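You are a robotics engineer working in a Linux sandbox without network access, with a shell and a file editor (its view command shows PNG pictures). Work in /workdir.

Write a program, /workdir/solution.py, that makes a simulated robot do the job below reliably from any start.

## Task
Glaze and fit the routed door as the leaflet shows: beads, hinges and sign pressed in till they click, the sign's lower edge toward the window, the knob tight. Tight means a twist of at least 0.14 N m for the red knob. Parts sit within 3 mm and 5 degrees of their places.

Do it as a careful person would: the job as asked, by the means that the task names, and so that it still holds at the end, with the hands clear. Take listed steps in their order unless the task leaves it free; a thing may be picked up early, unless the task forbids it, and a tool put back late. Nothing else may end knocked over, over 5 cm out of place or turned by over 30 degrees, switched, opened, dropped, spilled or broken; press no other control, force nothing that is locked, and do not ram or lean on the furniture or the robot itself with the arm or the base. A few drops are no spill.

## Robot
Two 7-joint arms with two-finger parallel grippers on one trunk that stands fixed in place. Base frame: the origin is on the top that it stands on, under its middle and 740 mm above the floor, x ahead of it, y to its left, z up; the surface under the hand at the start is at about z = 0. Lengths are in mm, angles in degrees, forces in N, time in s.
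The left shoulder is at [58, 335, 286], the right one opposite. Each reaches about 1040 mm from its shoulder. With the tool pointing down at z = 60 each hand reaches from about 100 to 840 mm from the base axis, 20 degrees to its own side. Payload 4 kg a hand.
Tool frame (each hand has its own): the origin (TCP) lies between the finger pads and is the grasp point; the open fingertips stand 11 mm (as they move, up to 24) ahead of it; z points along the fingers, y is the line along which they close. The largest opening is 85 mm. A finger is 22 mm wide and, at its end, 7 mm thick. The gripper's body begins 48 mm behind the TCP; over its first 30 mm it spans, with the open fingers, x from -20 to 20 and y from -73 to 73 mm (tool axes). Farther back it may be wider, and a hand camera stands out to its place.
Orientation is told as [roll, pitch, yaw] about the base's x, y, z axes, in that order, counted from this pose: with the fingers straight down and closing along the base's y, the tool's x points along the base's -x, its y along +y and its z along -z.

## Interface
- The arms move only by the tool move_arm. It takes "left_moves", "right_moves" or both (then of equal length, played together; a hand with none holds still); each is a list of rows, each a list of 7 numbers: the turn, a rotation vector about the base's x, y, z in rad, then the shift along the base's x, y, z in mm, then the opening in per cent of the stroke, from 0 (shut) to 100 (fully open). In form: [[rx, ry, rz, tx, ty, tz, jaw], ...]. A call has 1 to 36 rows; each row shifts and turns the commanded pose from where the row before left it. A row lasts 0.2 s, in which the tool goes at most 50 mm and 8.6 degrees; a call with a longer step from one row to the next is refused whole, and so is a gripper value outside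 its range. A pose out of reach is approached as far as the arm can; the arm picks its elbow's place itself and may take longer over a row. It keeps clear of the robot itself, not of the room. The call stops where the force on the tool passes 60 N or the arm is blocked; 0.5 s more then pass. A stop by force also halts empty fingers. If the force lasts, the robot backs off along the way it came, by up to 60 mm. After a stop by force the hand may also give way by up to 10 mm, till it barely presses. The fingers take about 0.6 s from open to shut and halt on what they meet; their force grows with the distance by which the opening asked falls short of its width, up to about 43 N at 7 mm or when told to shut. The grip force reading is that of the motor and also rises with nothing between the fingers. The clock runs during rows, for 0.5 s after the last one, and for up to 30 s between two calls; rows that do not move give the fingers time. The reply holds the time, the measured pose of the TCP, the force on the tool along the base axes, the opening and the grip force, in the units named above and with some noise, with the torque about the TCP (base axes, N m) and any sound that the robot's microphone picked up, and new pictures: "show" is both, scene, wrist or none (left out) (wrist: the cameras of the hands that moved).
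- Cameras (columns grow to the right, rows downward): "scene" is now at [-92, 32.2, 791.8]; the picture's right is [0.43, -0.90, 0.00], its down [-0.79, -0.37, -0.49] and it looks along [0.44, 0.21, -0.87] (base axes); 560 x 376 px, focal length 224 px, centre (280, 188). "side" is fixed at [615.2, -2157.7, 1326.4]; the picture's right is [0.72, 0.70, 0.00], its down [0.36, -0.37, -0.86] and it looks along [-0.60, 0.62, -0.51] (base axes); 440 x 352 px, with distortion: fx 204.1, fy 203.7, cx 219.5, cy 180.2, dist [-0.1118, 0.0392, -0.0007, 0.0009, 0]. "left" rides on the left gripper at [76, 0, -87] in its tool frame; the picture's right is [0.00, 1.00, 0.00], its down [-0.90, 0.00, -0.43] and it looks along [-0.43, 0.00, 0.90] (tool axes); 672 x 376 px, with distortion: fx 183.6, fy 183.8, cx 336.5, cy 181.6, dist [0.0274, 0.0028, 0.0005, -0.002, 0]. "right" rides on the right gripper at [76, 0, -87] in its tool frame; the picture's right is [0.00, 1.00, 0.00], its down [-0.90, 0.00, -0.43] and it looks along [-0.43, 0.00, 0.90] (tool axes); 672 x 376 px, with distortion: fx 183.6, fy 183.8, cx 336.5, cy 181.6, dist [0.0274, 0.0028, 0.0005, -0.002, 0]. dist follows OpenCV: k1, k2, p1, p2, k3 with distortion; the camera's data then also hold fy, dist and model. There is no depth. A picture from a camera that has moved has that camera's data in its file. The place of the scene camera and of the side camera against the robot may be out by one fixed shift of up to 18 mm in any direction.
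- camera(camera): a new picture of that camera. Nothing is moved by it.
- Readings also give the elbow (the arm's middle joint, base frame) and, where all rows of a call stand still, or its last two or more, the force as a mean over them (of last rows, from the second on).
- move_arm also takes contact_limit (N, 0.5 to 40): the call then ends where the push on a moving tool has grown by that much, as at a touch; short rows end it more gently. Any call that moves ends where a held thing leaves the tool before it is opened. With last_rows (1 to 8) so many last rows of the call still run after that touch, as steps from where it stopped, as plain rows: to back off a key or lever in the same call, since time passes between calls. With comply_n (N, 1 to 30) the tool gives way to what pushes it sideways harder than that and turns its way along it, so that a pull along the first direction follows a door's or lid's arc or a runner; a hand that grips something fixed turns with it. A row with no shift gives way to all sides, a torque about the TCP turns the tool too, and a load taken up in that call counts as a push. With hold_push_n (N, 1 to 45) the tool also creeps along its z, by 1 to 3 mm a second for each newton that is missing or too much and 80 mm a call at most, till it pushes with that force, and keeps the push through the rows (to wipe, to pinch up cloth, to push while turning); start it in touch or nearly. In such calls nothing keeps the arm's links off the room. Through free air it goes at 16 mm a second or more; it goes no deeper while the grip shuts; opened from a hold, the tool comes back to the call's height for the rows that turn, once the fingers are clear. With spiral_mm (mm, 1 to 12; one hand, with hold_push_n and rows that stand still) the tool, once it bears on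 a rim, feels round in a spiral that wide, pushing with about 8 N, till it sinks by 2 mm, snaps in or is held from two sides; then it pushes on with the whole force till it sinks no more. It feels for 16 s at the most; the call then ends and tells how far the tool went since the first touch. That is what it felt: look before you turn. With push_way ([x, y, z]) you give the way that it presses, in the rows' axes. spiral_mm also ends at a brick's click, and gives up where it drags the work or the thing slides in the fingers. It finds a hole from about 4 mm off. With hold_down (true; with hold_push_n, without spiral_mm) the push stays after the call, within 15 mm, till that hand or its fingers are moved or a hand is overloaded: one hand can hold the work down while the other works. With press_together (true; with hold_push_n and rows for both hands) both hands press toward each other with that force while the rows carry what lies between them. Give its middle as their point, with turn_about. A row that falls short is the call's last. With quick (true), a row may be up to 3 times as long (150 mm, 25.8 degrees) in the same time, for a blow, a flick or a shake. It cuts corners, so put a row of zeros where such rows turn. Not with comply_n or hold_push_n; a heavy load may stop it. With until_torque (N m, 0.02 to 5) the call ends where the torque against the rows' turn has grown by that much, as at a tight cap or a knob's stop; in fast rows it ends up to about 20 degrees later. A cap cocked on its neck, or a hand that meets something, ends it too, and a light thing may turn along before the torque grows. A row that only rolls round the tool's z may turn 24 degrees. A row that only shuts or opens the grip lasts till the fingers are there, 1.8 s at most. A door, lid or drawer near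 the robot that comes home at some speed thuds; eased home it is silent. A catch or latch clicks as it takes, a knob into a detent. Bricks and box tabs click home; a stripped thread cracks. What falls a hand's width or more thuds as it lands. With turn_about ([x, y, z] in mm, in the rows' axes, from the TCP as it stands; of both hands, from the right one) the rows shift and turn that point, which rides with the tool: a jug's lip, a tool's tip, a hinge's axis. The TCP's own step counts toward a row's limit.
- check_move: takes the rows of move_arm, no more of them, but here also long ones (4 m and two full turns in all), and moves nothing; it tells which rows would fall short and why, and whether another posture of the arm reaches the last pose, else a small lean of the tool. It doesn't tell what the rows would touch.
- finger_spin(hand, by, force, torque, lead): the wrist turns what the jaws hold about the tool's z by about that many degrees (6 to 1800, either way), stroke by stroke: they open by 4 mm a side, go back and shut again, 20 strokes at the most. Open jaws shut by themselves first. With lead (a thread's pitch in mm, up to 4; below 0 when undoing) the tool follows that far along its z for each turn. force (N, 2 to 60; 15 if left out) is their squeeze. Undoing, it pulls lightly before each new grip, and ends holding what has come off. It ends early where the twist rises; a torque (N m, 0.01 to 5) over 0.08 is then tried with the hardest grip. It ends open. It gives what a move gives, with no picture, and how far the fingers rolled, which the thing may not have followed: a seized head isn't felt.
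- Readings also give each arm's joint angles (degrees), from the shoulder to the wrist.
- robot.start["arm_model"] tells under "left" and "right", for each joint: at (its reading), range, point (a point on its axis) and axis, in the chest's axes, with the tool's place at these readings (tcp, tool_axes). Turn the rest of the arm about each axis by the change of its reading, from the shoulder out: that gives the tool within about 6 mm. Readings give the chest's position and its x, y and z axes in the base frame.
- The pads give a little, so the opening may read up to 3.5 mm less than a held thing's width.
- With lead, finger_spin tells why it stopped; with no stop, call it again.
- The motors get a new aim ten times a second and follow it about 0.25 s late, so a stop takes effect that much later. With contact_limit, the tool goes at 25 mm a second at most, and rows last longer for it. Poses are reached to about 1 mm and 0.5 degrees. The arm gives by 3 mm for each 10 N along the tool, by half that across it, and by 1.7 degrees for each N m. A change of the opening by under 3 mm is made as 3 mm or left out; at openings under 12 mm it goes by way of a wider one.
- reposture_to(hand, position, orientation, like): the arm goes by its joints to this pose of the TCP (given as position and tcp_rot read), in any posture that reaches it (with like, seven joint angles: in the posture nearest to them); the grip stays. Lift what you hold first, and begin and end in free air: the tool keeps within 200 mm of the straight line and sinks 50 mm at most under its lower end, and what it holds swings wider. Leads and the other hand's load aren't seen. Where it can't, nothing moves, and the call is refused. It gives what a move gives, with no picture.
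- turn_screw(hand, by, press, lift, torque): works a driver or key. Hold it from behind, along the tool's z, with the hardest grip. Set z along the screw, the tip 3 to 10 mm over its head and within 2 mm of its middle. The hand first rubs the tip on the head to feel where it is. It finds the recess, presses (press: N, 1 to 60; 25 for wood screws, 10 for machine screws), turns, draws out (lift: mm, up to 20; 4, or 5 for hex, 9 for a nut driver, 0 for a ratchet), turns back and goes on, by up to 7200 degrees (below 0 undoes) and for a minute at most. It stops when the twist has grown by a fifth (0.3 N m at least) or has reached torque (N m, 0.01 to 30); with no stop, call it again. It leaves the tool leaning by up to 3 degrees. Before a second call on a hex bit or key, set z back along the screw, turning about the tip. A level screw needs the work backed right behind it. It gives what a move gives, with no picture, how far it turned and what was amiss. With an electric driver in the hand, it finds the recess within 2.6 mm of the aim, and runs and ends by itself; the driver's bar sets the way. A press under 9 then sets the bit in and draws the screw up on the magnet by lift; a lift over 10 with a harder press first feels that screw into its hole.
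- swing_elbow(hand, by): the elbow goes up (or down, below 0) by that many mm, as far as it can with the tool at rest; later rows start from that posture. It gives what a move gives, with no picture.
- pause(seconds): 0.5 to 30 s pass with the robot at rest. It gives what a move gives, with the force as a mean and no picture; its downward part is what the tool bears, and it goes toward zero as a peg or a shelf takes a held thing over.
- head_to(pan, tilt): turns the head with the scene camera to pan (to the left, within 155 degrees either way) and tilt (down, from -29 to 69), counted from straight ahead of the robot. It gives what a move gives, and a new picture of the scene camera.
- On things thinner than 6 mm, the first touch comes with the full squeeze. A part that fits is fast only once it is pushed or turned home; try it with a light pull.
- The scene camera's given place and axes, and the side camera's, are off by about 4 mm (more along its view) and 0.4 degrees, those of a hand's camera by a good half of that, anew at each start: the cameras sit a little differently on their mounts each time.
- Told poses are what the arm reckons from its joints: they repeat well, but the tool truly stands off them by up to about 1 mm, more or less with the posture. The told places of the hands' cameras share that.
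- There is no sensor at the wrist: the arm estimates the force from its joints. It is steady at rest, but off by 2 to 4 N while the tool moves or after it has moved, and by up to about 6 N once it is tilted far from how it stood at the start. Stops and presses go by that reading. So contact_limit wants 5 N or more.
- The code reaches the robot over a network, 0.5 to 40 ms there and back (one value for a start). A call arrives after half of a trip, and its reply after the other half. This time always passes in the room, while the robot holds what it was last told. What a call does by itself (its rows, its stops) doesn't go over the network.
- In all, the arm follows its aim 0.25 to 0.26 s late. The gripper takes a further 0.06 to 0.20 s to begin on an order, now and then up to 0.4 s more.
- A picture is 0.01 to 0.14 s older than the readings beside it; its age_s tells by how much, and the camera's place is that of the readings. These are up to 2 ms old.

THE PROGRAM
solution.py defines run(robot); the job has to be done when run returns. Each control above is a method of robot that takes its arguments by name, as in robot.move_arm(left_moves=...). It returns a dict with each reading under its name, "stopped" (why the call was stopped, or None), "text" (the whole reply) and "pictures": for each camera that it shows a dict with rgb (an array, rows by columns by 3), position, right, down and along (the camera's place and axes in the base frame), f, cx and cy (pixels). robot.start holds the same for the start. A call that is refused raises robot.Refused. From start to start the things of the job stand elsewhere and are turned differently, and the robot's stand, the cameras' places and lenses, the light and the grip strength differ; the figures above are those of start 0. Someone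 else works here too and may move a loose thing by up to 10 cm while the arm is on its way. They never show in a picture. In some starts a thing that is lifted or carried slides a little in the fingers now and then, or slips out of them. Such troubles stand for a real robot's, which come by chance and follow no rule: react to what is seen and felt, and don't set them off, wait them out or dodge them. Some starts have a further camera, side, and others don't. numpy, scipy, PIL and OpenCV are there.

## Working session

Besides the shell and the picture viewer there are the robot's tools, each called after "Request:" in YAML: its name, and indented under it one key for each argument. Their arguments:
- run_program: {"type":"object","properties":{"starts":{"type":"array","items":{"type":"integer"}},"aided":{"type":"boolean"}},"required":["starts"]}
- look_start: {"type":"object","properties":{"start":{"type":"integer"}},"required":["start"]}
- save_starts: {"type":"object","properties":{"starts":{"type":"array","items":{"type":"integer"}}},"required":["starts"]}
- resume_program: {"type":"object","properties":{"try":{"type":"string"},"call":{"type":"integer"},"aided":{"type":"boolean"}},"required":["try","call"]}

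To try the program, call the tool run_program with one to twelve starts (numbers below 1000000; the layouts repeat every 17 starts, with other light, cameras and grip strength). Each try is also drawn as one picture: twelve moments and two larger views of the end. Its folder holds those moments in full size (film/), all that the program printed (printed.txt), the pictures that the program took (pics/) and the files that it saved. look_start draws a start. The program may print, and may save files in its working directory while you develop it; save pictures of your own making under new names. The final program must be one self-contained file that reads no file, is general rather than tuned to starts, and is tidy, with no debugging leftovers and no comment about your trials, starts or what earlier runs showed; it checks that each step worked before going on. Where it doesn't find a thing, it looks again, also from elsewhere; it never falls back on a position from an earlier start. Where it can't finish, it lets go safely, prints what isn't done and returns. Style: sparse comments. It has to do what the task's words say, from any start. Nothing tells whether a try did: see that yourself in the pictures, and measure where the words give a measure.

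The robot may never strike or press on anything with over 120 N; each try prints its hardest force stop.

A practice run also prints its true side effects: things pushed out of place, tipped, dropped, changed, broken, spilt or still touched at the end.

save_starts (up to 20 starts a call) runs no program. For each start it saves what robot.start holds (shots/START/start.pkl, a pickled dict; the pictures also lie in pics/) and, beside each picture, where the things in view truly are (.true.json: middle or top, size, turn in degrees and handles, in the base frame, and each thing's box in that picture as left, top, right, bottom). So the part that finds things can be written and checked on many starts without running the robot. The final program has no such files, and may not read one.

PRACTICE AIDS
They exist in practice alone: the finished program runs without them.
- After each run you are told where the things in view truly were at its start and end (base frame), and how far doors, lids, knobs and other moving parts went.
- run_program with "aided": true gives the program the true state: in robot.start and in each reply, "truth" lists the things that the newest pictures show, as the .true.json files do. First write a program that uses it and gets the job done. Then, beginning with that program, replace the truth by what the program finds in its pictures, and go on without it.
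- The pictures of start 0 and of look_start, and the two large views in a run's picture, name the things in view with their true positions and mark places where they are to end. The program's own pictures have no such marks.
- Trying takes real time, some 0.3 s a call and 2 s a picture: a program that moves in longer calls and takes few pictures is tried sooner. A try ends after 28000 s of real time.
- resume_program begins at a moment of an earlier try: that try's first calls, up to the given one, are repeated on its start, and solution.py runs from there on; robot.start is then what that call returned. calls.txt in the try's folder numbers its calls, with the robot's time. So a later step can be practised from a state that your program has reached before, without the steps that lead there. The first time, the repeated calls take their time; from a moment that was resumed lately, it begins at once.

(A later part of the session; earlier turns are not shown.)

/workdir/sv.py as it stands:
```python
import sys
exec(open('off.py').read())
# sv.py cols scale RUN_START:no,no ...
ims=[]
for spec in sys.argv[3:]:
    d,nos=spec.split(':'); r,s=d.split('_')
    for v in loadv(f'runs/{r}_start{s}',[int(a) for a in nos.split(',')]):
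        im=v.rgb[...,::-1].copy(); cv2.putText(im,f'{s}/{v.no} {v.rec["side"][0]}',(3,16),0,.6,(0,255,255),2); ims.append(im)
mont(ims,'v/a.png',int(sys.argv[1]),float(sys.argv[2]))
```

View /workdir/runs/023_start0/film.png

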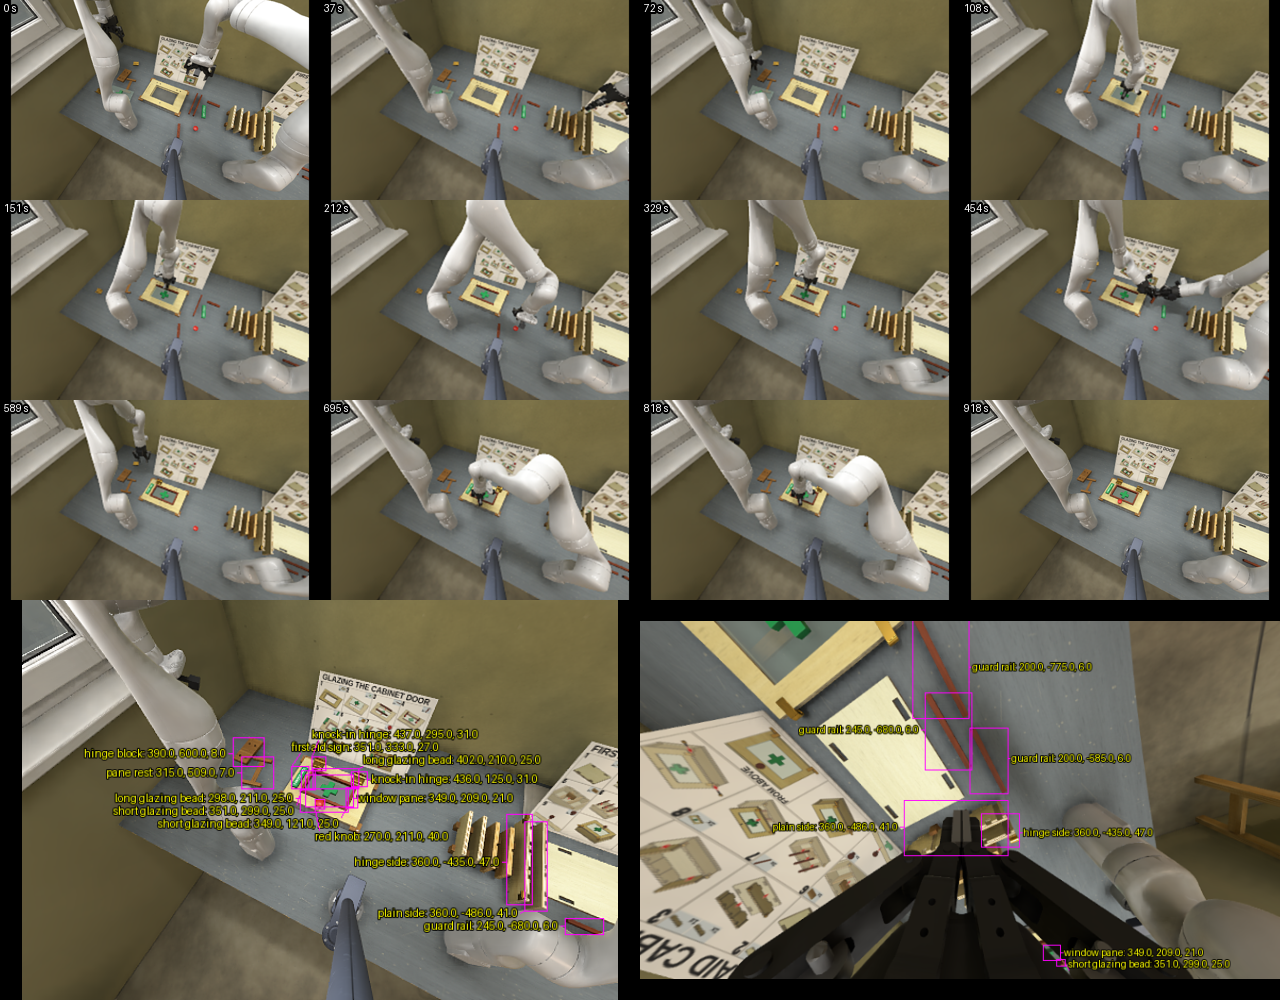

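```bash
cd /workdir; cp solution.py old/solution_023.py; cp -r src old/src_023; cat tr.py; python3 tr.py 023 0 | grep -v swivel | cut -c1-220
```

```text
import sys,re,glob
# tr.py RUN START [from-step [to-step]] : condensed trace
f=glob.glob(f'runs/{sys.argv[1]}_start{sys.argv[2]}/trace.txt')[0]
a=int(sys.argv[3]) if len(sys.argv)>3 else -1; b=int(sys.argv[4]) if len(sys.argv)>4 else 99
step=-1; last=None; n=0; out=[]
for l in open(f):
    l=l.rstrip(); m=re.search(r'STEP (\d+)',l)
    if m: step=int(m.group(1))
    if not a<=step<=b: continue
    l=re.sub(r'^\[(\d+) (\d+)s cpu\d+ w\d+\]',r'\1',l); l=re.sub(r' +',' ',l).replace('[ ','[').replace(' ]',']')
    m=re.match(r'\d+ check (\w+ \[.*?\] lean \S+).*?(\(row.*|refused|$)',l)
    if m:
        key=m.group(1)
        if key==last: n+=1; out[-1]=re.sub(r' x\d+$','',out[-1])+f' x{n}'; continue
        last=key; n=1; l=l.split()[0]+' check '+key+' '+m.group(2).replace('(1 is at the shoulder)','').replace('another posture of the arm reaches the last pose','OTHER')[:110]
    else: last=None
    out.append(l[:200])
print('\n'.join(out))
28 calibrated right [0.03 0.51 -2.64 -0.15 -0.01 -0.09] door [350.16 210.05 0.22 0. -0. -0.07] leaflets [array([174.82, -44.19, 2.99]), array([184.74, -864.19, -3.01])] walls [397, 623]
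33 joints right [241. -643. 300.] [-10. 12. 61. 100. -11. 74. -107.]
52 calibrated left [4.12 -1.54 3.19 0.07 -0.17 -0.17] door [350.84 209.74 0.22 -0. -0.01 -0.01] leaflets [array([174.09, -44.06, 2.93]), array([183.14, -864.07, -3.07])] walls [396, 623]
52 STEP 0 pane
62 found pane [212.57 521.3 8.26] [1.27 -9.95 5.48] like 0.95 [11, 12, 13]
62 pick left cost 3.60 lean 14.97 offset 0 fits True
68 pregrasp 14 [-0.25 0.55 0.24 0.08 0.08 -0.27] like 0.94 0.96
71 shut 66.10 off [0.05 0.49 0.3]
77 in hand 15 [0. 0.01 -0.11] like 0.86 0.86
77 door [-0.34 -0.39 -0.06] 0.17
78 at [-0.41 0.09 -0.09 0.13 0.6 0.12] stopped in row 10 (left hand): the force
78 end [-0.04 0.13 0.14 -0.6 -0.1 -0.15]
86 touch -0.10
86 secure pane -0.10 False
87 STEP 1 long bead
96 found long bead [381.73 -11.15 8.5] [-0. -0. -1.76] like 0.94 [16, 17, 18] 0.94
96 pick left cost 0.09 lean 0.00 offset 0 fits True
99 pregrasp 19 [0.17 -0.17 0.03 -0.01 -0.08 -0.01] like 0.96 0.96
102 shut 10.90 off [-0.1 -0.11 0.03]
106 in hand 20 [0. 0.02 3.87] like 0.91 0.94
106 door [0.17 0.53 -0.03] 0.10
108 in 1 [-0.94 0.14 -0.36 0.09 -0.1 -0.1]
109 wall 2.19 stopped in row 9 (left hand): the force
111 down [2.4 1.17 1.47] stopped in row 4 (left hand): the force
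113 side [2.3 0.17 1.37] stopped in row 7 (left hand): the force
114 >> heard: snap
114 end [1.91 0.22 -0.13 -0.1 0.2 0.1]
116 STEP 2 long bead
126 found long bead [380.22 -44.17 8.5] [-0. -0. -2.16] like 0.95 [21, 22, 23] 0.81
126 pick left cost 2.31 lean 0.00 offset -16 fits True
130 pregrasp 24 [0.09 0.29 -0.02 -0. -0.06 -0.11] like 0.95 0.96
133 shut 10.90 off [-0.38 0.37 0.19]
137 in hand 25 [-0. 0.02 7.15] like 0.90 0.93
137 door [0.31 0.93 0.1] 0.09
139 in 1 [-0.33 0.32 0.02 -0.02 -0.2 0.2]
140 wall 2.12 stopped in row 8 (left hand): the force
142 down [2.2 3.22 -0.59] stopped in row 5 (left hand): the force
144 side [2. 0.42 0.71] stopped in row 3 (left hand): the force
145 >> heard: snap
145 end [1.95 0.38 -0.46 -0.1 0.1 0.]
147 STEP 3 short bead
162 found short bead [146.48 15.2 5.5] [-89.33 -12.86 12.86] like 0.95 [26, 27, 28] 2.91
162 pick left cost 16.82 lean 6.00 offset 34 fits False
165 pregrasp 29 [0.47 0.04 0.03 -0. -0. -0.01] like 0.96 0.96
168 shut 16.80 off [-0.61 0.55 -0.4]
168 handover [370. 0. 95.] offset 0 pitch 6.00
189 swung 30 [0.19 0.77 -1.06 -0.06 -0.49 0.25] like [np.float64(0.87), np.float64(0.96)]
191 pregrasp 32 [-0.91 -0.12 0.43 0.04 -0.06 0.21] like 0.86 0.88
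194 shut 10.90 off [0.48 0.61 -1.21]
209 >> stopped (right hand): the held thing left the tool; the commanded pose is now the measured one
209 TROUBLE the short bead slipped out of the right hand
227 found short bead [372.26 172.08 29.26] [75.43 65.83 79.41] like 0.95 [33, 34, 35] 2.40
227 pick left cost 15.63 lean 4.66 offset -34 fits False
232 pregrasp 36 [-2.77 -0.1 -0.2 -0.03 -0.03 0.25] like 0.92 0.92
235 shut 16.80 off [0.57 0.35 -0.58]
235 handover [370. 0. 95.] offset 0 pitch 6.00
251 swung 37 [3.25 0.27 0.06 -0.04 -0.24 -0.14] like [np.float64(0.89), np.float64(0.97)]
253 pregrasp 39 [-0.38 0.16 0.1 -0.03 0.03 0.26] like 0.88 0.88
256 shut 10.90 off [0.12 0.32 -0.21]
272 in hand 40 [-0. -0.01 1.16] like 0.86 0.88
272 door [-0.03 -1.38 -0.02] 0.07
274 in 1 [-0.52 0.04 0.69 -0.02 0.28 0.07]
275 wall 1.69 stopped in row 9 (right hand): the force
277 down [1.95 2.54 2.9] stopped in row 9 (right hand): the force
279 side [1.85 -1.86 3.4]
280 >> heard: snap
280 end [1.75 -1.16 1.89 0.2 -0.2 0.]
282 STEP 4 short bead
292 found short bead [439.08 -145.91 5.5] [-70.05 -68.07 68.07] like 0.96 [41, 42, 43] 2.24
292 pick right cost 15.20 lean 6.00 offset -34 fits False
297 pregrasp 44 [-0.18 0.14 0.02 0.01 0.07 0.09] like 0.94 0.94
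300 shut 16.80 off [0.06 -1.04 -0.33]
300 handover [370. 0. 95.] offset 0 pitch 6.00
316 swung 45 [0.73 0.16 -1.88 0.02 3.61 -0.06] like [np.float64(0.91), np.float64(0.93)]
318 pregrasp 47 [0.06 -0.05 0.22 0.03 0.07 -0.23] like 0.91 0.91
321 shut 10.90 off [-0.15 -0.47 0.18]
336 in hand 48 [-0. 0.01 4.32] like 0.89 0.88
336 door [-1.31 0.89 0.02] 0.13
338 in -1 [0.09 -0.47 -0.22 0.17 -0.12 0.09]
339 wall -0.78 stopped in row 8 (left hand): the force
341 down [0.07 0.97 1.39] stopped in row 9 (left hand): the force
343 side [-0.13 0.17 1.79] stopped in row 7 (left hand): the force
344 >> heard: snap
344 end [0.36 0.14 0.11 -0.1 -0.4 0.3]
346 STEP 5 sign
355 found sign [349.92 -97.95 5.8] [0. -0. -167.48] like 0.97 [49, 50, 51]
355 pick left cost 2.17 lean 0.00 offset 0 fits True
363 pregrasp 52 [0.58 -0.03 -0.11 0.01 -0.13 0.02] like 0.96 0.96
366 shut 26.00 off [0.03 -0.4 -0.04]
371 in hand 53 [-0. 0.01 0.3] like 0.95 0.95
371 legibility 0.43 -0.30
371 door [0.15 0.25 -0.04] 0.08
372 at [0.25 -0.02 -1.01 -0.2 -0.1 -0.05] stopped in row 7 (left hand): the force
373 >> heard: snap
373 end [-0.25 0.04 -0.19 -0.2 -0. 0.05]
375 STEP 6 hinge
388 found hinge [181.11 688.32 10.16] [-37.86 1.25 172.19] like 0.91 [54, 55, 56]
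388 pick left cost 1.83 lean 18.80 offset 0 fits True
392 pregrasp 57 [0.42 0.01 -0.02 0.11 0.17 0.29] like 0.91 0.92
395 shut 40.00 off [0.07 0.38 0.21]
401 in hand 58 [0. 0.01 1.54] like 0.89 0.90
401 door [0.56 -0.22 0.06] 0.11
402 at [0.34 0.17 -1.28 0.2 0.1 0.01] stopped in row 9 (left hand): the force
403 >> heard: snap
403 end [0.3 0.23 -0.07 0.2 -0.4 0.01]
405 STEP 7 hinge
415 found hinge [558.69 583.97 10.16] [34.58 5.88 -157.29] like 0.92 [59, 60, 61]
415 pick left cost 3.31 lean 12.80 offset 0 fits True
419 pregrasp 62 [-0.24 0.31 -0.01 0.04 -0. -0.01] like 0.95 0.95
422 shut 40.00 off [0.24 -0.2 0.12]
429 in hand 63 [-0. 0. -0.91] like 0.94 0.94
429 door [-0.41 0.06 -0.11] 0.12
430 at [-0.12 0.21 -1.68 0.2 -0.2 0.] stopped in row 9 (left hand): the force
431 >> heard: snap
431 end [-0.19 -0.33 0.63 -0.29 -0.7 0.03]
433 STEP 8 knob
444 found knob [200.98 -79.17 0.] [0. -0. 24.13] like 0.97 [64, 65, 66]
444 pick right cost 1.21 lean 0.00 offset 0 fits True
454 pregrasp 67 [0.47 -0.41 -0.02 -0. -0.01 0.1] like 0.94 0.97
457 shut 31.90 off [-0.34 -0.21 0.22]
461 in hand 68 [0. 0. -0.17] like 0.90 0.90
461 door [-0.64 0.44 0.13] 0.10
462 at [-0.94 0.11 -5.92 -0.2 0.1 0.14] stopped in row 9 (right hand): the force
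462 end [-0.88 -0.24 5.92 -0.2 -0.1 -0.14]
470 spin 120.00 [-0.99 0.11 0.17 0.17 0.04 119.94] -117.90
472 spin 120.00 [-1.36 -0.14 0.17 -0.1 0.06 120.04] -117.80
474 spin 120.00 [-1.56 -0.49 0.17 -0.23 -0.15 119.94] -117.50
476 spin 120.00 [-1.46 0.49 -0.03 0.18 -0.66 119.93] -116.70
478 spin 120.00 [-0.86 -0.66 -0.03 0.65 -0.09 120.34] -117.00
480 spin 120.00 [-1.39 0.22 -0.03 0.2 0.58 119.73] -116.70
482 spin 120.00 [-1.82 0.47 -0.03 0. 0. 120.14] -116.90
484 spin 120.00 [-1.1 -0.29 0.07 -0.12 -0.21 119.84] -116.60
486 spin 120.00 [-1.08 -0.65 0.57 0.1 -0.06 120.14] -116.60
488 spin 120.00 [-0.92 -0.17 0.17 -0.23 -0.15 120.04] -116.60
490 spin 120.00 [-0.84 -0.44 1.27 0.06 0.1 119.94] -116.40
492 spin 120.00 [-0.79 -0.35 -0.53 0.12 0.21 120.34] -116.80
494 spin 120.00 [-1.05 -0.2 -0.33 -0.01 0.7 119.63] -116.40
496 spin 120.00 [-0.85 0.14 0.07 -0.21 0.12 120.14] -116.50
498 spin 120.00 [-1.45 -0.09 0.27 -0.06 -0.1 120.24] -116.40
500 spin 120.00 [-1.62 0.01 -0.13 0.21 -0.12 119.64] -115.80
502 spin 120.00 [-1.13 -0.74 0.17 -0.38 0.08 120.34] -116.70
504 >> stopped: the twist at the wrist rose to the torque asked for
504 spin 87.00 the twist at the wrist rose to the torque asked for [-0.06 -0.08 -0.23 0.35 -0.4 60.44] -66.00
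511 touch 0.10
511 secure knob 0.10 False
516 END
```

```bash
cd /workdir; python3 tr.py 023 1 | grep -v swivel | grep -v " spin " | cut -c1-200 | awk '/STEP 3/{f=1} f'
```

```text
170 STEP 3 short bead
180 found short bead [244.76 -37.26 5.5] [-87.61 -24.22 24.22] like 0.95 [26, 27, 28] 3.10
180 pick right cost 20.45 lean 12.00 offset 34 fits False
185 pregrasp 29 [-0.44 -0.03 0.24 -0.04 0.02 -0.13] like 0.96 0.97
188 shut 16.70 off [-0.04 -0.51 0.71]
188 handover [370. -70. 95.] offset -16 pitch 12.00
203 swung 30 [0.18 -0.29 -0.52 0.07 -0.19 0.] like [np.float64(0.89), np.float64(0.97)]
205 pregrasp 32 [-0.02 0.14 0.09 -0.08 -0.06 -0.53] like 0.87 0.87
208 shut 11.20 off [0.26 0.11 -0.56]
224 in hand 33 [-0. 0. 0.88] like 0.87 0.86
224 door [-1.39 -0.58 0.06] 0.14
226 in -1 [0.15 -0.15 0.01 -0.19 -0.08 0.03]
227 wall -2.84 stopped in row 9 (left hand): the force
229 down [-2.43 2.55 2.54] stopped in row 6 (left hand): the force
231 side [-2.63 -1.85 2.74] stopped in row 7 (left hand): the force
232 >> heard: snap
232 end [-2.63 -1.68 -2.36 0.1 0. 0.09]
234 STEP 4 short bead
244 found short bead [469.75 0.46 5.5] [64.95 75.63 75.63] like 0.95 [34, 35, 36] 2.57
244 pick left cost 19.43 lean 0.00 offset -34 fits False
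249 pregrasp 37 [0.6 -0.07 0.11 0. -0.04 0.01] like 0.94 0.96
252 shut 16.70 off [-0.09 0.14 -0.09]
252 handover [370. 0. 95.] offset 16 pitch 0.00
257 hop refused left [366.87 -5.57 99.14]
257 handover [370. 0. 95.] offset -16 pitch 0.00
259 hop refused left [366.9 -3.95 104.6]
259 handover [370. -70. 95.] offset 16 pitch 0.00
261 hop refused left [371.33 -36.07 104.32]
261 handover [370. -70. 95.] offset -16 pitch 0.00
263 hop refused left [371.33 -36.07 104.38]
263 handover [230. -70. 95.] offset 16 pitch 0.00
266 hop refused left [274.38 -67.1 98.76]
266 handover [230. -70. 95.] offset -16 pitch 0.00
268 hop refused left [273.54 -67.18 100.91]
268 handover [230. 140. 95.] offset 16 pitch 0.00
291 swung 38 [-0.41 0.18 0.53 0.01 0.79 -0.05] like [np.float64(0.94), np.float64(0.94)]
293 pregrasp 40 [0.19 -0.02 -0. 0. -0.01 -0.16] like 0.94 0.93
296 shut 10.80 off [1.01 0.49 -0.16]
311 in hand 41 [0. 0.02 0.07] like 0.92 0.93
311 door [1.56 2.72 0.07] 0.11
313 in 1 [0.6 0.31 0.43 -0.1 -0.02 0.01]
314 wall 0.93 stopped in row 9 (right hand): the force
316 down [0.41 2.61 0.16] stopped in row 10 (right hand): the forc
318 >> heard: snap
318 side [0.41 -2.39 0.56]
318 end [0.5 -2.19 0.51 0.5 -0.2 0.09]
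320 STEP 5 sign
330 found sign [111.32 52.71 5.8] [0. 0. -19.07] like 0.97 [42, 43, 44]
330 pick left cost 5.17 lean 12.00 offset 0 fits True
334 joints right [240. -643. 300.] [-10. 12. 60. 100. -11. 74. 104.]
341 pregrasp 45 [-0.62 0.09 0.26 0.02 0.17 0.07] like 0.95 0.96
344 shut 25.90 off [0.37 0.25 -0.36]
348 in hand 46 [0. 0.01 0.11] like 0.96 0.96
348 legibility 0.18 -0.29
348 door [-0.89 -3.15 -0.14] 0.10
349 at [-0.28 -0.28 -1.04 0.13 0.1 0.16] stopped in row 8 (left hand): the force
350 >> heard: snap
350 end [-0.36 0.28 -0.33 0.2 -0. -0.21]
352 STEP 6 hinge
361 found hinge [287.56 550.1 10.16] [3.64 24.62 -16.54] like 0.88 [47, 48, 49]
361 pick left cost 5.09 lean 24.80 offset 0 fits True
368 pregrasp 50 [-1.28 0.38 0.58 -0.21 -0.02 -0.5] like 0.95 0.91
371 shut 40.00 off [0.5 0.04 -0.01]
377 in hand 51 [0. -0. 1.63] like 0.80 0.81
377 door [0.38 0.74 0.06] 0.06
378 at [-0.27 0.08 -1.14 0. 0. 0.03] stopped in row 9 (left hand): the force
379 >> heard: snap
379 end [-0.33 -0.22 -1.36 -0.1 -0.1 -0.13]
381 STEP 7 hinge
390 found hinge [384.26 586.45 10.16] [31.23 9.87 -142.02] like 0.87 [52, 53, 54]
390 pick left cost 40.97 lean 11.20 offset 0 fits False
393 pregrasp 55 [-0.01 0.12 0.2 0.02 -0.02 0.2] like 0.89 0.89
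396 shut 48.10 off [0.77 -0.19 0.85]
396 set down
415 found hinge [250.87 169.87 34.16] [-19.49 19.43 88.65] like 0.89 [56, 57, 58]
415 pick right cost 2.81 lean 18.80 offset 0 fits True
423 pregrasp 59 [0.93 0.43 -0.18 0.15 0.19 0.38] like 0.90 0.93
426 shut 40.00 off [-0.75 -0.52 -0.35]
432 in hand 60 [-0. -0.01 -2.32] like 0.94 0.96
432 door [0.33 0.69 0.01] 0.05
433 at [1.2 -0.02 -1.26 -0.29 0. -0.06] stopped in row 9 (right hand): the force
434 >> heard: snap
434 end [0.65 -0.77 -0.71 -0.2 -0.2 0.04]
436 STEP 8 knob
448 found knob [374.6 -136.51 0.] [0. 0. 39.2] like 0.97 [61, 62, 63]
448 pick right cost 6.64 lean 0.00 offset 0 fits True
451 pregrasp 64 [0.09 -0.19 -0.09 0. -0.02 0.02] like 0.96 0.97
454 TROUBLE a finger met something beside the knob
463 found knob [374.69 -136.32 -0.] [0. -0. 8.04] like 0.97 [65, 66, 67]
463 pick right cost 6.66 lean 0.00 offset 0 fits True
466 pregrasp 68 [0.09 -0.11 -0.1 0. -0.02 -0.38] like 0.96 0.97
469 TROUBLE a finger met something beside the knob
478 found knob [374.64 -136.44 0.] [-0. 0. 9.28] like 0.97 [69, 70, 71]
478 pick right cost 6.65 lean 0.00 offset 0 fits True
481 pregrasp 72 [-0.08 -0.14 -0.09 -0. -0.01 0.11] like 0.96 0.97
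484 TROUBLE a finger met something beside the knob
493 found knob [374.66 -136.48 0.] [0. -0. 38.58] like 0.96 [73, 74, 75]
493 pick right cost 6.66 lean 0.00 offset 0 fits True
496 pregrasp 76 [0.05 0.14 -0.08 0. -0.02 -0.22] like 0.97 0.97
499 TROUBLE a finger met something beside the knob
508 found knob [374.65 -136.42 -0.] [-0. -0. 8.97] like 0.97 [77, 78, 79]
508 pick right cost 6.65 lean 0.00 offset 0 fits True
511 pregrasp 80 [0.04 -0.03 -0.1 -0. -0.02 -0.13] like 0.96 0.97
514 TROUBLE a finger met something beside the knob
523 found knob [374.55 -136.45 -0.] [-0. 0. 9.37] like 0.97 [81, 82, 83]
523 pick right cost 6.65 lean 0.00 offset 0 fits True
526 pregrasp 84 [0.21 0.05 -0.08 0. -0.02 -0.04] like 0.96 0.96
529 TROUBLE a finger met something beside the knob
538 found knob [374.59 -136.37 -0.] [-0. 0. 129.32] like 0.97 [85, 86, 87]
538 pick right cost 6.65 lean 0.00 offset 0 fits True
541 pregrasp 88 [0.26 -0.18 -0.1 -0. -0.02 -0.07] like 0.96 0.97
544 TROUBLE a finger met something beside the knob
553 found knob [374.54 -136.42 0.] [-0. -0. 39.18] like 0.96 [89, 90, 91]
553 pick right cost 6.65 lean 0.00 offset 0 fits True
556 pregrasp 92 [0.13 -0.08 -0.09 -0. -0.01 -0.2] like 0.96 0.97
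559 TROUBLE a finger met something beside the knob
563 END
```

```bash
cd /workdir; python3 tr.py 023 15 | grep -v " spin " | cut -c1-220 | grep -v -E " (in|wall|down|side|door|end) " | head -150
```

```text
19 swivel right 15.20 [80. 36. 27. 96. -20. 53. -5.]
23 swivel right 21.16 [80. 46. 31. 78. -25. 63. -58.]
25 swivel right 27.49 [78. 55. 35. 59. -29. 74. -107.]
44 swivel left 15.05 [-27. 17. -47. 136. 22. 34. 62.]
50 STEP 0 pane
53 swivel left 15.24 [-13. 60. -14. 43. 13. 78. 43.]
61 found pane [710.92 298.89 7.99] [8.97 -5.51 122.31] like 0.95 [11, 12, 13]
61 pick left cost 0.78 lean 8.64 offset 0 fits True
64 pregrasp 14 [-1.04 0.07 0.32 0.02 0.1 0.1] like 0.93 0.94
67 shut 66.00 off [-0.2 0.29 -0.88]
79 touch -0.20
79 secure pane -0.20 False
80 STEP 1 long bead
99 found long bead [164.58 317.44 5.5] [83.38 40.06 40.06] like 0.96 [16, 17, 18] 4.76
99 pick right cost 24.90 lean 0.00 offset 56 fits False
110 pregrasp 19 [0.07 -0.36 0.03 -0.01 0.02 -0.08] like 0.97 0.97
113 shut 17.20 off [-0.27 -0.24 0.03]
113 handover [370. 70. 95.] offset 0 pitch 0.00
120 hop refused right [295.49 112.05 153.69]
120 handover [370. 70. 95.] offset 0 pitch 0.00
122 hop refused right [295.51 111.18 153.95]
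122 handover [300. 140. 95.] offset 0 pitch 0.00
124 hop refused right [269.72 174.64 135.08]
124 handover [300. 140. 95.] offset 0 pitch 0.00
126 hop refused right [269.72 174.64 135.08]
126 handover [300. 140. 95.] offset 0 pitch 0.00
128 hop refused right [269.72 174.64 135.13]
128 handover [300. 140. 95.] offset 0 pitch 0.00
130 hop refused right [269.72 174.64 135.13]
130 handover [370. 140. 95.] offset 0 pitch 0.00
133 hop refused right [322.6 173.69 109.66]
133 handover [370. 140. 95.] offset 0 pitch 0.00
135 hop refused right [322.6 173.69 109.66]
135 set down
157 found long bead [238.43 96.55 29.5] [-41.79 -100.82 100.82] like 0.94 [20, 21, 22] 5.15
157 pick right cost 20.95 lean 0.00 offset 56 fits False
160 pregrasp 23 [-0.4 0.07 -0.09 -0.01 0.05 0.01] like 0.95 0.96
163 shut 16.90 off [0.37 -0.17 -0.2]
163 handover [370. 70. 95.] offset 0 pitch 0.00
174 hop refused right [314.37 55.5 178.07]
174 handover [370. 70. 95.] offset 0 pitch 0.00
176 hop refused right [314.37 55.5 133.07]
176 handover [300. 140. 95.] offset 0 pitch 0.00
178 hop refused right [296.3 98.35 177.16]
178 handover [300. 140. 95.] offset 0 pitch 0.00
180 hop refused right [296.3 98.35 177.16]
180 handover [300. 140. 95.] offset 0 pitch 0.00
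182 hop refused right [296.3 98.35 177.16]
182 handover [300. 140. 95.] offset 0 pitch 0.00
184 hop refused right [296.3 98.35 177.16]
184 handover [370. 140. 95.] offset 0 pitch 0.00
186 hop refused right [313.8 89.02 186.34]
186 handover [370. 140. 95.] offset 0 pitch 0.00
188 hop refused right [313.8 89.02 186.34]
188 set down
212 found long bead [237.97 96.58 29.5] [-41.47 -101.1 101.1] like 0.94 [24, 25, 26] 5.11
212 pick right cost 20.95 lean 0.00 offset -56 fits False
215 pregrasp 27 [-0.22 0.05 -0.08 -0. 0.01 0.04] like 0.96 0.96
218 shut 16.90 off [0.34 0.12 0.32]
218 handover [370. 70. 95.] offset 0 pitch 0.00
229 hop refused right [314.34 55.14 178.07]
229 handover [370. 70. 95.] offset 0 pitch 0.00
231 hop refused right [314.34 55.14 133.07]
231 handover [300. 140. 95.] offset 0 pitch 0.00
233 hop refused right [296.01 98.02 177.17]
233 handover [300. 140. 95.] offset 0 pitch 0.00
235 hop refused right [296.01 98.02 177.1]
235 handover [300. 140. 95.] offset 0 pitch 0.00
237 hop refused right [296.01 98.02 177.17]
237 handover [300. 140. 95.] offset 0 pitch 0.00
239 hop refused right [296.01 98.02 177.1]
239 handover [370. 140. 95.] offset 0 pitch 0.00
241 hop refused right [313.51 88.71 186.28]
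241 handover [370. 140. 95.] offset 0 pitch 0.00
243 hop refused right [313.51 88.71 186.2]
243 set down
267 found long bead [237.86 96.67 29.5] [-41.77 -100.84 100.84] like 0.94 [28, 29, 30] 4.85
267 pick right cost 20.95 lean 0.00 offset -56 fits False
270 pregrasp 31 [-0.33 -0.02 -0.12 -0.01 0.07 0.02] like 0.95 0.95
273 shut 17.20 off [-0.48 0.45 -0.32]
273 handover [300. 140. 95.] offset 0 pitch 0.00
293 swung 32 [0.47 -0.27 -0.22 -0.01 2.35 0.04] like [np.float64(0.92), np.float64(0.91)]
295 pregrasp 34 [0.49 0.07 -0.02 -0. -0.19 0.01] like 0.92 0.91
298 shut 10.90 off [0.18 0.46 -0.12]
322 >> heard: snap
324 STEP 2 long bead
338 found long bead [145.52 14.15 8.51] [-0. 0. 145.83] like 0.94 [36, 37, 38] 1.17
338 pick right cost 2.15 lean 0.00 offset -16 fits True
341 pregrasp 39 [-0.33 0.05 0.09 0.01 -0.07 -0.01] like 0.95 0.95
344 shut 10.90 off [-0.08 -0.53 0.29]
356 >> heard: snap
358 STEP 3 short bead
373 check left [217.43 -274.57 135.41] lean 28.00 (row 1: the arm would meet the other arm; short by 48.0 mm and 0.0 degrees; no clear posture reaches the last  x4
377 check left [188.72 -192.69 107.73] lean 14.00 (row 1: the arm would meet the other arm; short by 96.0 mm and 0.0 degrees; OTHER) x3
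395 found short bead [67.66 -133.65 5.5] [-33.65 -107.42 107.42] like 0.95 [42, 43, 44] 3.20
395 pick left cost 25.01 lean 6.00 offset -34 fits False
398 pregrasp 45 [-0.19 0.19 0.03 0. -0.04 0.12] like 0.95 0.97
401 shut 16.90 off [0.92 -0.1 0.09]
401 handover [300. 140. 95.] offset 0 pitch 6.00
403 handover [300. 140. 95.] offset 0 pitch 6.00
403 handover [300. 140. 95.] offset 0 pitch 6.00
403 handover [300. 140. 95.] offset 0 pitch 6.00
403 handover [230. 140. 95.] offset 0 pitch 6.00
419 swung 46 [-0.28 -0.02 0.1 -0.01 0.36 -0.] like [np.float64(0.92), np.float64(0.95)]
421 pregrasp 48 [0.05 -0.07 0.02 0.02 0. 0.21] like 0.92 0.91
424 shut 10.90 off [0.84 0.64 -0.]
452 >> heard: snap
454 STEP 4 short bead
457 swivel right 16.45 [64. 48. -18. 48. 12. 85. -19.]
504 found short bead [305.92 -205.68 5.5] [-22.09 -115.42 115.42] like 0.96 [54, 55, 56] 3.01
504 pick left cost 33.36 lean 6.00 offset -34 fits False
509 pick left cost 33.36 lean 6.00 offset 34 fits False
509 pick left cost 33.62 lean 12.00 offset 34 fits False
509 pick left cost 33.62 lean 12.00 offset -34 fits False
509 pick left cost 33.73 lean 12.00 offset 34 fits False
509 pick left cost 33.73 lean 12.00 offset -34 fits False
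509 pick left cost 34.93 lean 18.00 offset -34 fits False
509 pick left cost 34.93 lean 18.00 offset 34 fits False
509 TROUBLE the short bead could not be reached
526 found short bead [305.76 -205.62 5.5] [-22.07 -115.44 115.44] like 0.96 [57, 58, 59] 2.82
526 pick left cost 33.31 lean 6.00 offset 34 fits False
531 pick left cost 33.31 lean 6.00 offset -34 fits False
531 pick left cost 33.58 lean 12.00 offset 34 fits False
531 pick left cost 33.58 lean 12.00 offset -34 fits False
531 pick left cost 33.69 lean 12.00 offset 34 fits False
531 pick left cost 33.69 lean 12.00 offset -34 fits False
531 pick left cost 34.90 lean 18.00 offset 34 fits False
531 pick left cost 34.90 lean 18.00 offset -34 fits False
531 TROUBLE the short bead could not be reached
548 found short bead [305.69 -205.44 5.5] [-22.09 -115.42 115.42] like 0.95 [60, 61, 62] 2.87
548 pick left cost 33.37 lean 6.00 offset 34 fits False
553 pick left cost 33.37 lean 6.00 offset -34 fits False
553 pick left cost 33.62 lean 12.00 offset 34 fits False
553 pick left cost 33.62 lean 12.00 offset -34 fits False
553 pick left cost 33.73 lean 12.00 offset 34 fits False
553 pick left cost 33.73 lean 12.00 offset -34 fits False
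553 pick left cost 34.93 lean 18.00 offset 34 fits False
553 pick left cost 34.93 lean 18.00 offset -34 fits False
553 TROUBLE the short bead could not be reached
570 found short bead [305.75 -205.38 5.5] [-22.1 -115.42 115.42] like 0.96 [63, 64, 65] 3.17
570 pick left cost 33.42 lean 6.00 offset -34 fits False
575 pick left cost 33.42 lean 6.00 offset 34 fits False
575 pick left cost 33.66 lean 12.00 offset 34 fits False
575 pick left cost 33.66 lean 12.00 offset -34 fits False
575 pick left cost 33.77 lean 12.00 offset 34 fits False
575 pick left cost 33.77 lean 12.00 offset -34 fits False
575 pick left cost 34.95 lean 18.00 offset -34 fits False
575 pick left cost 34.95 lean 18.00 offset 34 fits False
575 TROUBLE the short bead could not be reached
592 found short bead [306.03 -205.64 5.5] [-22.07 -115.44 115.44] like 0.96 [66, 67, 68] 2.97
```

```bash
cd /workdir; python3 tr.py 023 3 | grep -v swivel | grep -v " spin " | cut -c1-200 | grep -v -E "^[0-9]+ (in|wall|down|side|door) "; grep -n "" runs/023_start1/calls.txt | sed -n '448,458p' | cut -c1-250; python3 sv.py 2 1 023_1:64,61
```

```text
31 calibrated right [-0.73 1.05 -4.16 -0.09 0. -0.04] door [349.4 309.48 -0.14 -0.01 0.01 0.13] leaflets [array([-57.8 , -766.57, -0.09]), array([158.4 , 8.09, -0.09])] walls [385, 620]
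52 calibrated left [1.52 -1.97 -5.76 0.07 0.11 0.03] door [349.49 309.94 -0.14 -0.01 0.01 -0.05] leaflets [array([-55.48, -767.21, 0.09]), array([158.28, 8.13, 0.09])] walls [385, 620]
52 STEP 0 pane
62 found pane [173.46 585.22 8.36] [1.81 -8.12 24.23] like 0.96 [11, 12, 13]
62 pick left cost 1.92 lean 3.75 offset 0 fits True
66 pregrasp 14 [-0.6 0.38 0.26 -0.08 0.1 -0.1] like 0.94 0.95
69 shut 66.10 off [-0.04 -0.33 0.27]
71 TROUBLE the pane slipped out of the left hand
81 found pane [174.65 579.96 7.9] [1.69 -8.94 21.73] like 0.96 [15, 16, 17]
81 pick left cost 1.97 lean 2.95 offset 0 fits True
85 pregrasp 18 [-0.31 0.36 0.17 0.01 -0.02 -0.11] like 0.94 0.96
88 shut 66.10 off [-0.35 -0.41 -0.02]
90 TROUBLE the pane slipped out of the left hand
110 found pane [181.22 567.64 8.54] [1.94 -8.02 25.36] like 0.96 [22, 23, 24]
110 pick left cost 1.99 lean 3.82 offset 0 fits True
114 pregrasp 25 [-0.58 0.05 0.2 -0.16 0.05 0.14] like 0.94 0.96
117 shut 66.10 off [-0.06 -0.33 -0.07]
119 TROUBLE the pane slipped out of the left hand
139 found pane [178.79 562.83 7.92] [1.95 -7.89 25.68] like 0.96 [29, 30, 31]
139 pick left cost 2.10 lean 3.95 offset 0 fits True
143 pregrasp 32 [-0.95 -0.08 0.2 -0.13 0.05 0.13] like 0.92 0.95
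146 shut 66.10 off [0.03 -0.46 -0.19]
148 TROUBLE the pane slipped out of the left hand
159 found pane [181.47 561.54 8.06] [1.23 -8.88 23.19] like 0.96 [33, 34, 35]
159 pick left cost 2.13 lean 3.17 offset 0 fits True
163 pregrasp 36 [-0.54 0.38 0.23 0.02 -0.08 -0.36] like 0.95 0.94
166 shut 66.10 off [0.78 0.06 0.19]
171 at [-0.08 0.49 -0.73 0.15 0.3 0.26] stopped in row 10 (left hand): the force
171 end [0.2 -0.43 0.71 0.1 -0.3 -0.28]
178 touch -0.50
178 secure pane -0.50 False
179 STEP 1 long bead
189 found long bead [363.64 99.36 8.5] [0. -0. 173.66] like 0.94 [38, 39, 40] 1.16
189 pick left cost 0.07 lean 0.00 offset 0 fits True
192 pregrasp 41 [-0.48 -0.07 0.08 0. -0.01 -0.19] like 0.96 0.97
195 shut 11.20 off [0.48 0.06 0.18]
202 TROUBLE the long bead did not go in
202 set down
227 found long bead [394.36 186.93 32.5] [-0. 0. 0.06] like 0.91 [46, 47, 48] -0.10
227 pick left cost 0.30 lean 0.00 offset 0 fits True
231 pregrasp 49 [-0.23 0.17 0.05 0. 0.09 0.04] like 0.93 0.94
234 shut 10.80 off [0.03 0.15 -0.25]
246 >> heard: snap
246 end [-1.94 -0.88 -2.55 -0. 0. 0.05]
248 STEP 2 long bead
258 found long bead [355.82 0.71 8.5] [-0. 0. 10.01] like 0.95 [51, 52, 53] 1.11
258 pick right cost 3.93 lean 6.00 offset 0 fits True
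267 pregrasp 54 [-0.66 0.11 -0. 0. 0.04 -0.05] like 0.96 0.97
270 shut 10.80 off [-0.96 0.5 -0.35]
283 >> heard: snap
283 end [-1. -0.13 -2.55 0.4 0.6 -0.11]
285 STEP 3 short bead
295 found short bead [486.66 8.56 5.5] [-70.12 -67.96 67.96] like 0.95 [56, 57, 58] 2.87
295 pick right cost 16.35 lean 6.00 offset 34 fits False
298 pregrasp 59 [-0.36 -0.05 -0.01 -0.01 -0.01 0.14] like 0.96 0.97
301 shut 16.80 off [0.3 0.25 -0.05]
301 handover [370. 0. 95.] offset 0 pitch 6.00
319 swung 60 [0.32 -0.02 -0.86 0.04 -0.57 -0.12] like [np.float64(0.91), np.float64(0.97)]
321 pregrasp 62 [-0.2 0.11 0.05 -0.01 -0.01 -0.] like 0.88 0.89
324 shut 10.80 off [0.24 0.52 -0.63]
348 >> heard: snap
348 end [-1.5 -1.88 -2.01 0.1 -0.1 -0.03]
350 STEP 4 short bead
360 found short bead [278.61 -76.68 5.5] [87.6 24.27 24.27] like 0.96 [64, 65, 66] 3.63
360 pick left cost 15.23 lean 6.00 offset -34 fits False
364 pregrasp 67 [-0.64 0.06 0.06 -0.03 0.04 -0.11] like 0.95 0.95
367 shut 16.80 off [-0.18 0.6 -0.6]
367 handover [370. 0. 95.] offset 0 pitch 6.00
382 swung 68 [0.46 -0.41 -0.04 0. 0.67 0.05] like [np.float64(0.93), np.float64(0.94)]
384 pregrasp 70 [-0.38 -0.08 0.22 -0.04 -0.01 0.42] like 0.90 0.89
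387 shut 10.80 off [-0.03 0.56 0.13]
415 >> heard: snap
415 TROUBLE the short bead slipped out of the right hand
429 found short bead [347.07 220.98 24.88] [-167.65 -0.06 0.34] like 0.87 [72, 73, 74] 3.11
429 TROUBLE the short bead could not be reached
450 found short bead [349.48 219.74 24.24] [-1.29 0.04 0.22] like 0.94 [76, 77, 78] -0.05
456 touch -0.20
458 secure short bead -0.30 False
459 pick right cost 85.94 lean 6.00 offset 0 fits False
467 pregrasp 79 [-0. -2.01 0.02 0.01 -0. -0.15] like 0.71 0.94
470 shut 11.20 off [-0.21 -0.64 -0.12]
473 STEP 5 sign
482 found sign [207.29 91.41 5.8] [0. -0. -81.77] like 0.96 [80, 81, 82]
482 pick left cost 3.28 lean 6.00 offset 0 fits True
493 pregrasp 83 [-0.98 -0.54 0.2 0.02 -0.03 0.19] like 0.96 0.96
496 shut 25.90 off [-0.38 0.2 0.58]
500 legibility 0.23 -0.31
501 at [0.27 -0.11 -1.04 -0.2 0. -0.01] stopped in row 7 (left hand): the force
502 >> heard: snap
502 end [-0.12 0.36 0.11 -0.1 -0. 0.12]
504 STEP 6 hinge
522 found hinge [568.64 647.96 10.16] [-23.81 16.59 108.31] like 0.90 [88, 89, 90]
522 pick left cost 1.90 lean 18.80 offset 0 fits True
526 pregrasp 91 [-0.7 -0.65 0.45 0.08 0.16 0.12] like 0.91 0.89
529 shut 39.90 off [0.25 -0.61 -0.92]
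535 at [1. 0.45 -1.66 -0.01 0.1 0.11] stopped in row 9 (left hand): the force
536 >> heard: snap
536 end [-0.18 0.35 -0.15 -0. -0. -0.01]
538 STEP 7 hinge
548 found hinge [272.47 760.12 10.16] [11.55 22.97 -52.54] like 0.91 [93, 94, 95]
548 pick left cost 2.02 lean 18.80 offset 0 fits True
553 pregrasp 96 [0.2 -0.35 0.07 0.02 0.13 0.07] like 0.92 0.93
556 shut 39.90 off [-0.22 -1.27 -0.32]
562 at [0.19 -0.24 -0.89 0.32 -0. -0.16] stopped in row 10 (left hand): the force
563 >> heard: snap
563 end [-0.46 -0.01 -0.59 0.3 -0.1 0.09]
565 STEP 8 knob
575 found knob [192.93 -41.8 -0.] [0. -0. 1.18] like 0.97 [98, 99, 100]
575 pick right cost 1.32 lean 0.00 offset 0 fits True
584 pregrasp 101 [0.29 -0.75 -0.03 -0.01 -0.01 -0.33] like 0.93 0.97
587 shut 31.50 off [-0.06 0.24 0.6]
592 at [0.82 0.07 -6.41 0.1 -0.1 0.02] stopped in row 9 (right hand): the force
592 end [-0.76 0.01 6.41 -0.1 -0.1 -0.02]
632 >> stopped: the twist at the wrist rose to the torque asked for
640 touch -0.92
640 secure knob -0.92 False
645 END
448:448 658.6 s move_arm
449:449 660.2 s check_move
450:450 661.7 s move_arm
451:451 662.4 s move_arm
452:452 663.4 s move_arm
453:453 665.0 s move_arm
454:454 666.1 s move_arm
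455:455 667.4 s check_move
456:456 669.1 s move_arm
457:457 669.8 s move_arm
458:458 669.9 s check_move
```

View /workdir/v/a.png

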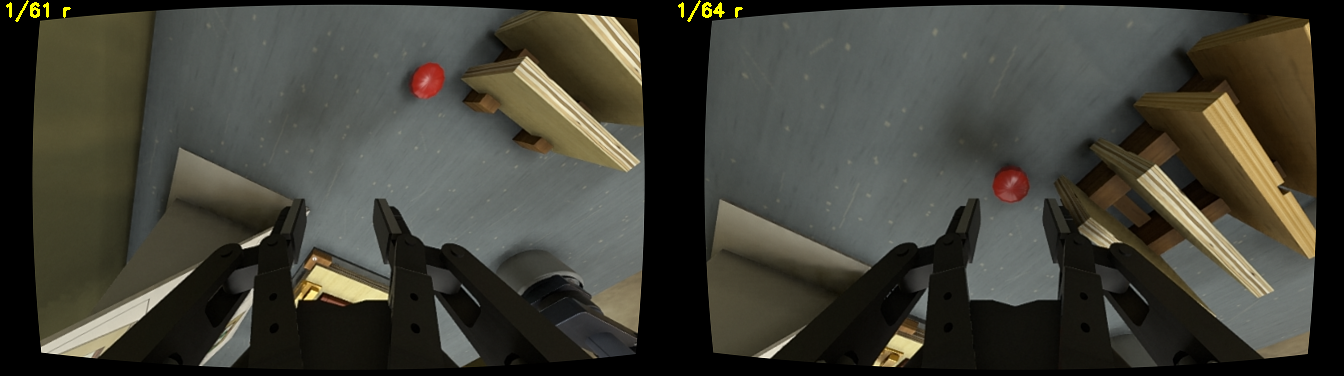

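```bash
cd /workdir; sed -n '1,200p' runs/023_start3/trace.txt | grep -n -E "^\[(6[6-9]|7[0-2]|19[5-9]|20[0-3]) " | cut -c1-250; grep -E "^\[(40[0-9]|41[0-6]) " runs/023_start3/trace.txt | cut -c1-250; sed -n '66,73p;195,204p' runs/023_start3/calls.txt; ls runs/023_start3 | head -20; grep -E "^\[(19[0-9]|20[0-9]|21[0-2]) " runs/023_start0/trace.txt | cut -c1-250; sed -n '192,212p' runs/023_start0/calls.txt
```

```text
11:[66 90s cpu5 w2] pregrasp 14 [-0.6   0.38  0.26 -0.08  0.1  -0.1 ] like 0.94 0.95
12:[69 96s cpu5 w2] shut 66.10 off [-0.04 -0.33  0.27]
13:[71 97s cpu5 w2] TROUBLE the pane slipped out of the left hand
45:[195 249s cpu15 w6] shut 11.20 off [0.48 0.06 0.18]
46:[199 255s cpu15 w6] in hand 42 [-0.   -0.01  0.07] like 0.83 0.83
47:[199 255s cpu15 w6] door [ 0.28  0.   -0.04] 0.05
48:[201 258s cpu15 w6]   in -1 [ 0.08 -1.01 -0.11  0.01  0.1  -0.08] 
49:[202 260s cpu15 w6] TROUBLE the long bead did not go in
50:[202 260s cpu15 w6] set down
[407 555s cpu36 w13] in hand 71 [-0.   -0.01  7.15] like 0.88 0.93
[407 555s cpu36 w13] door [0.99 1.29 0.03] 0.09
[409 558s cpu36 w13]   in 1 [ 0.12  0.33  0.75 -0.06  0.08 -0.12] 
[410 560s cpu36 w13]   wall 0.86 stopped in row 9 (right hand): the force
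[412 563s cpu36 w13]   down [0.49 2.63 5.05] stopped in row 7 (right hand): the force
[414 566s cpu36 w14]   side [ 0.89 -1.77  6.65] 
[415 570s cpu36 w14]    >> heard: snap
[415 570s cpu36 w14] TROUBLE the short bead slipped out of the right hand
66 90.4 s move_arm
67 91.3 s move_arm
68 94.1 s move_arm
69 95.6 s move_arm
70 95.6 s check_move
71 96.8 s move_arm
72 97.7 s check_move
73 100.0 s move_arm
195 249.4 s move_arm
196 249.4 s check_move
197 251.9 s move_arm
198 254.2 s move_arm
199 255.0 s move_arm
200 256.0 s move_arm
201 257.5 s move_arm
202 259.8 s move_arm
203 259.8 s check_move
204 262.5 s move_arm
calls.txt
film
film.png
pics
printed.txt
solution.py
state0.pkl
state1.pkl
state2.pkl
state3.pkl
state4.pkl
state5.pkl
state6.pkl
state7.pkl
state8.pkl
trace.txt
v001.pkl
v002.pkl
v003.pkl
v004.pkl
[191 266s cpu16 w6] pregrasp 32 [-0.91 -0.12  0.43  0.04 -0.06  0.21] like 0.86 0.88
[194 271s cpu16 w6] shut 10.90 off [ 0.48  0.61 -1.21]
[209 290s cpu16 w7]    >> stopped (right hand): the held thing left the tool; the commanded pose is now the measured one
[209 290s cpu16 w7] TROUBLE the short bead slipped out of the right hand
192 266.9 s move_arm
193 269.6 s move_arm
194 270.9 s move_arm
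195 272.2 s move_arm
196 273.3 s move_arm
197 273.3 s check_move
198 274.2 s move_arm
199 276.4 s reposture_to
200 278.5 s reposture_to
201 280.2 s reposture_to
202 281.5 s reposture_to
203 282.4 s move_arm
204 282.4 s check_move
205 283.3 s move_arm
206 284.3 s reposture_to
207 285.9 s reposture_to
208 288.0 s reposture_to
209 290.3 s reposture_to
210 291.7 s check_move
211 292.6 s move_arm
212 294.1 s reposture_to
```

```bash
cd /workdir; python3 sv.py 2 1 023_3:14,18,42,71
```

```text
(no output)
```

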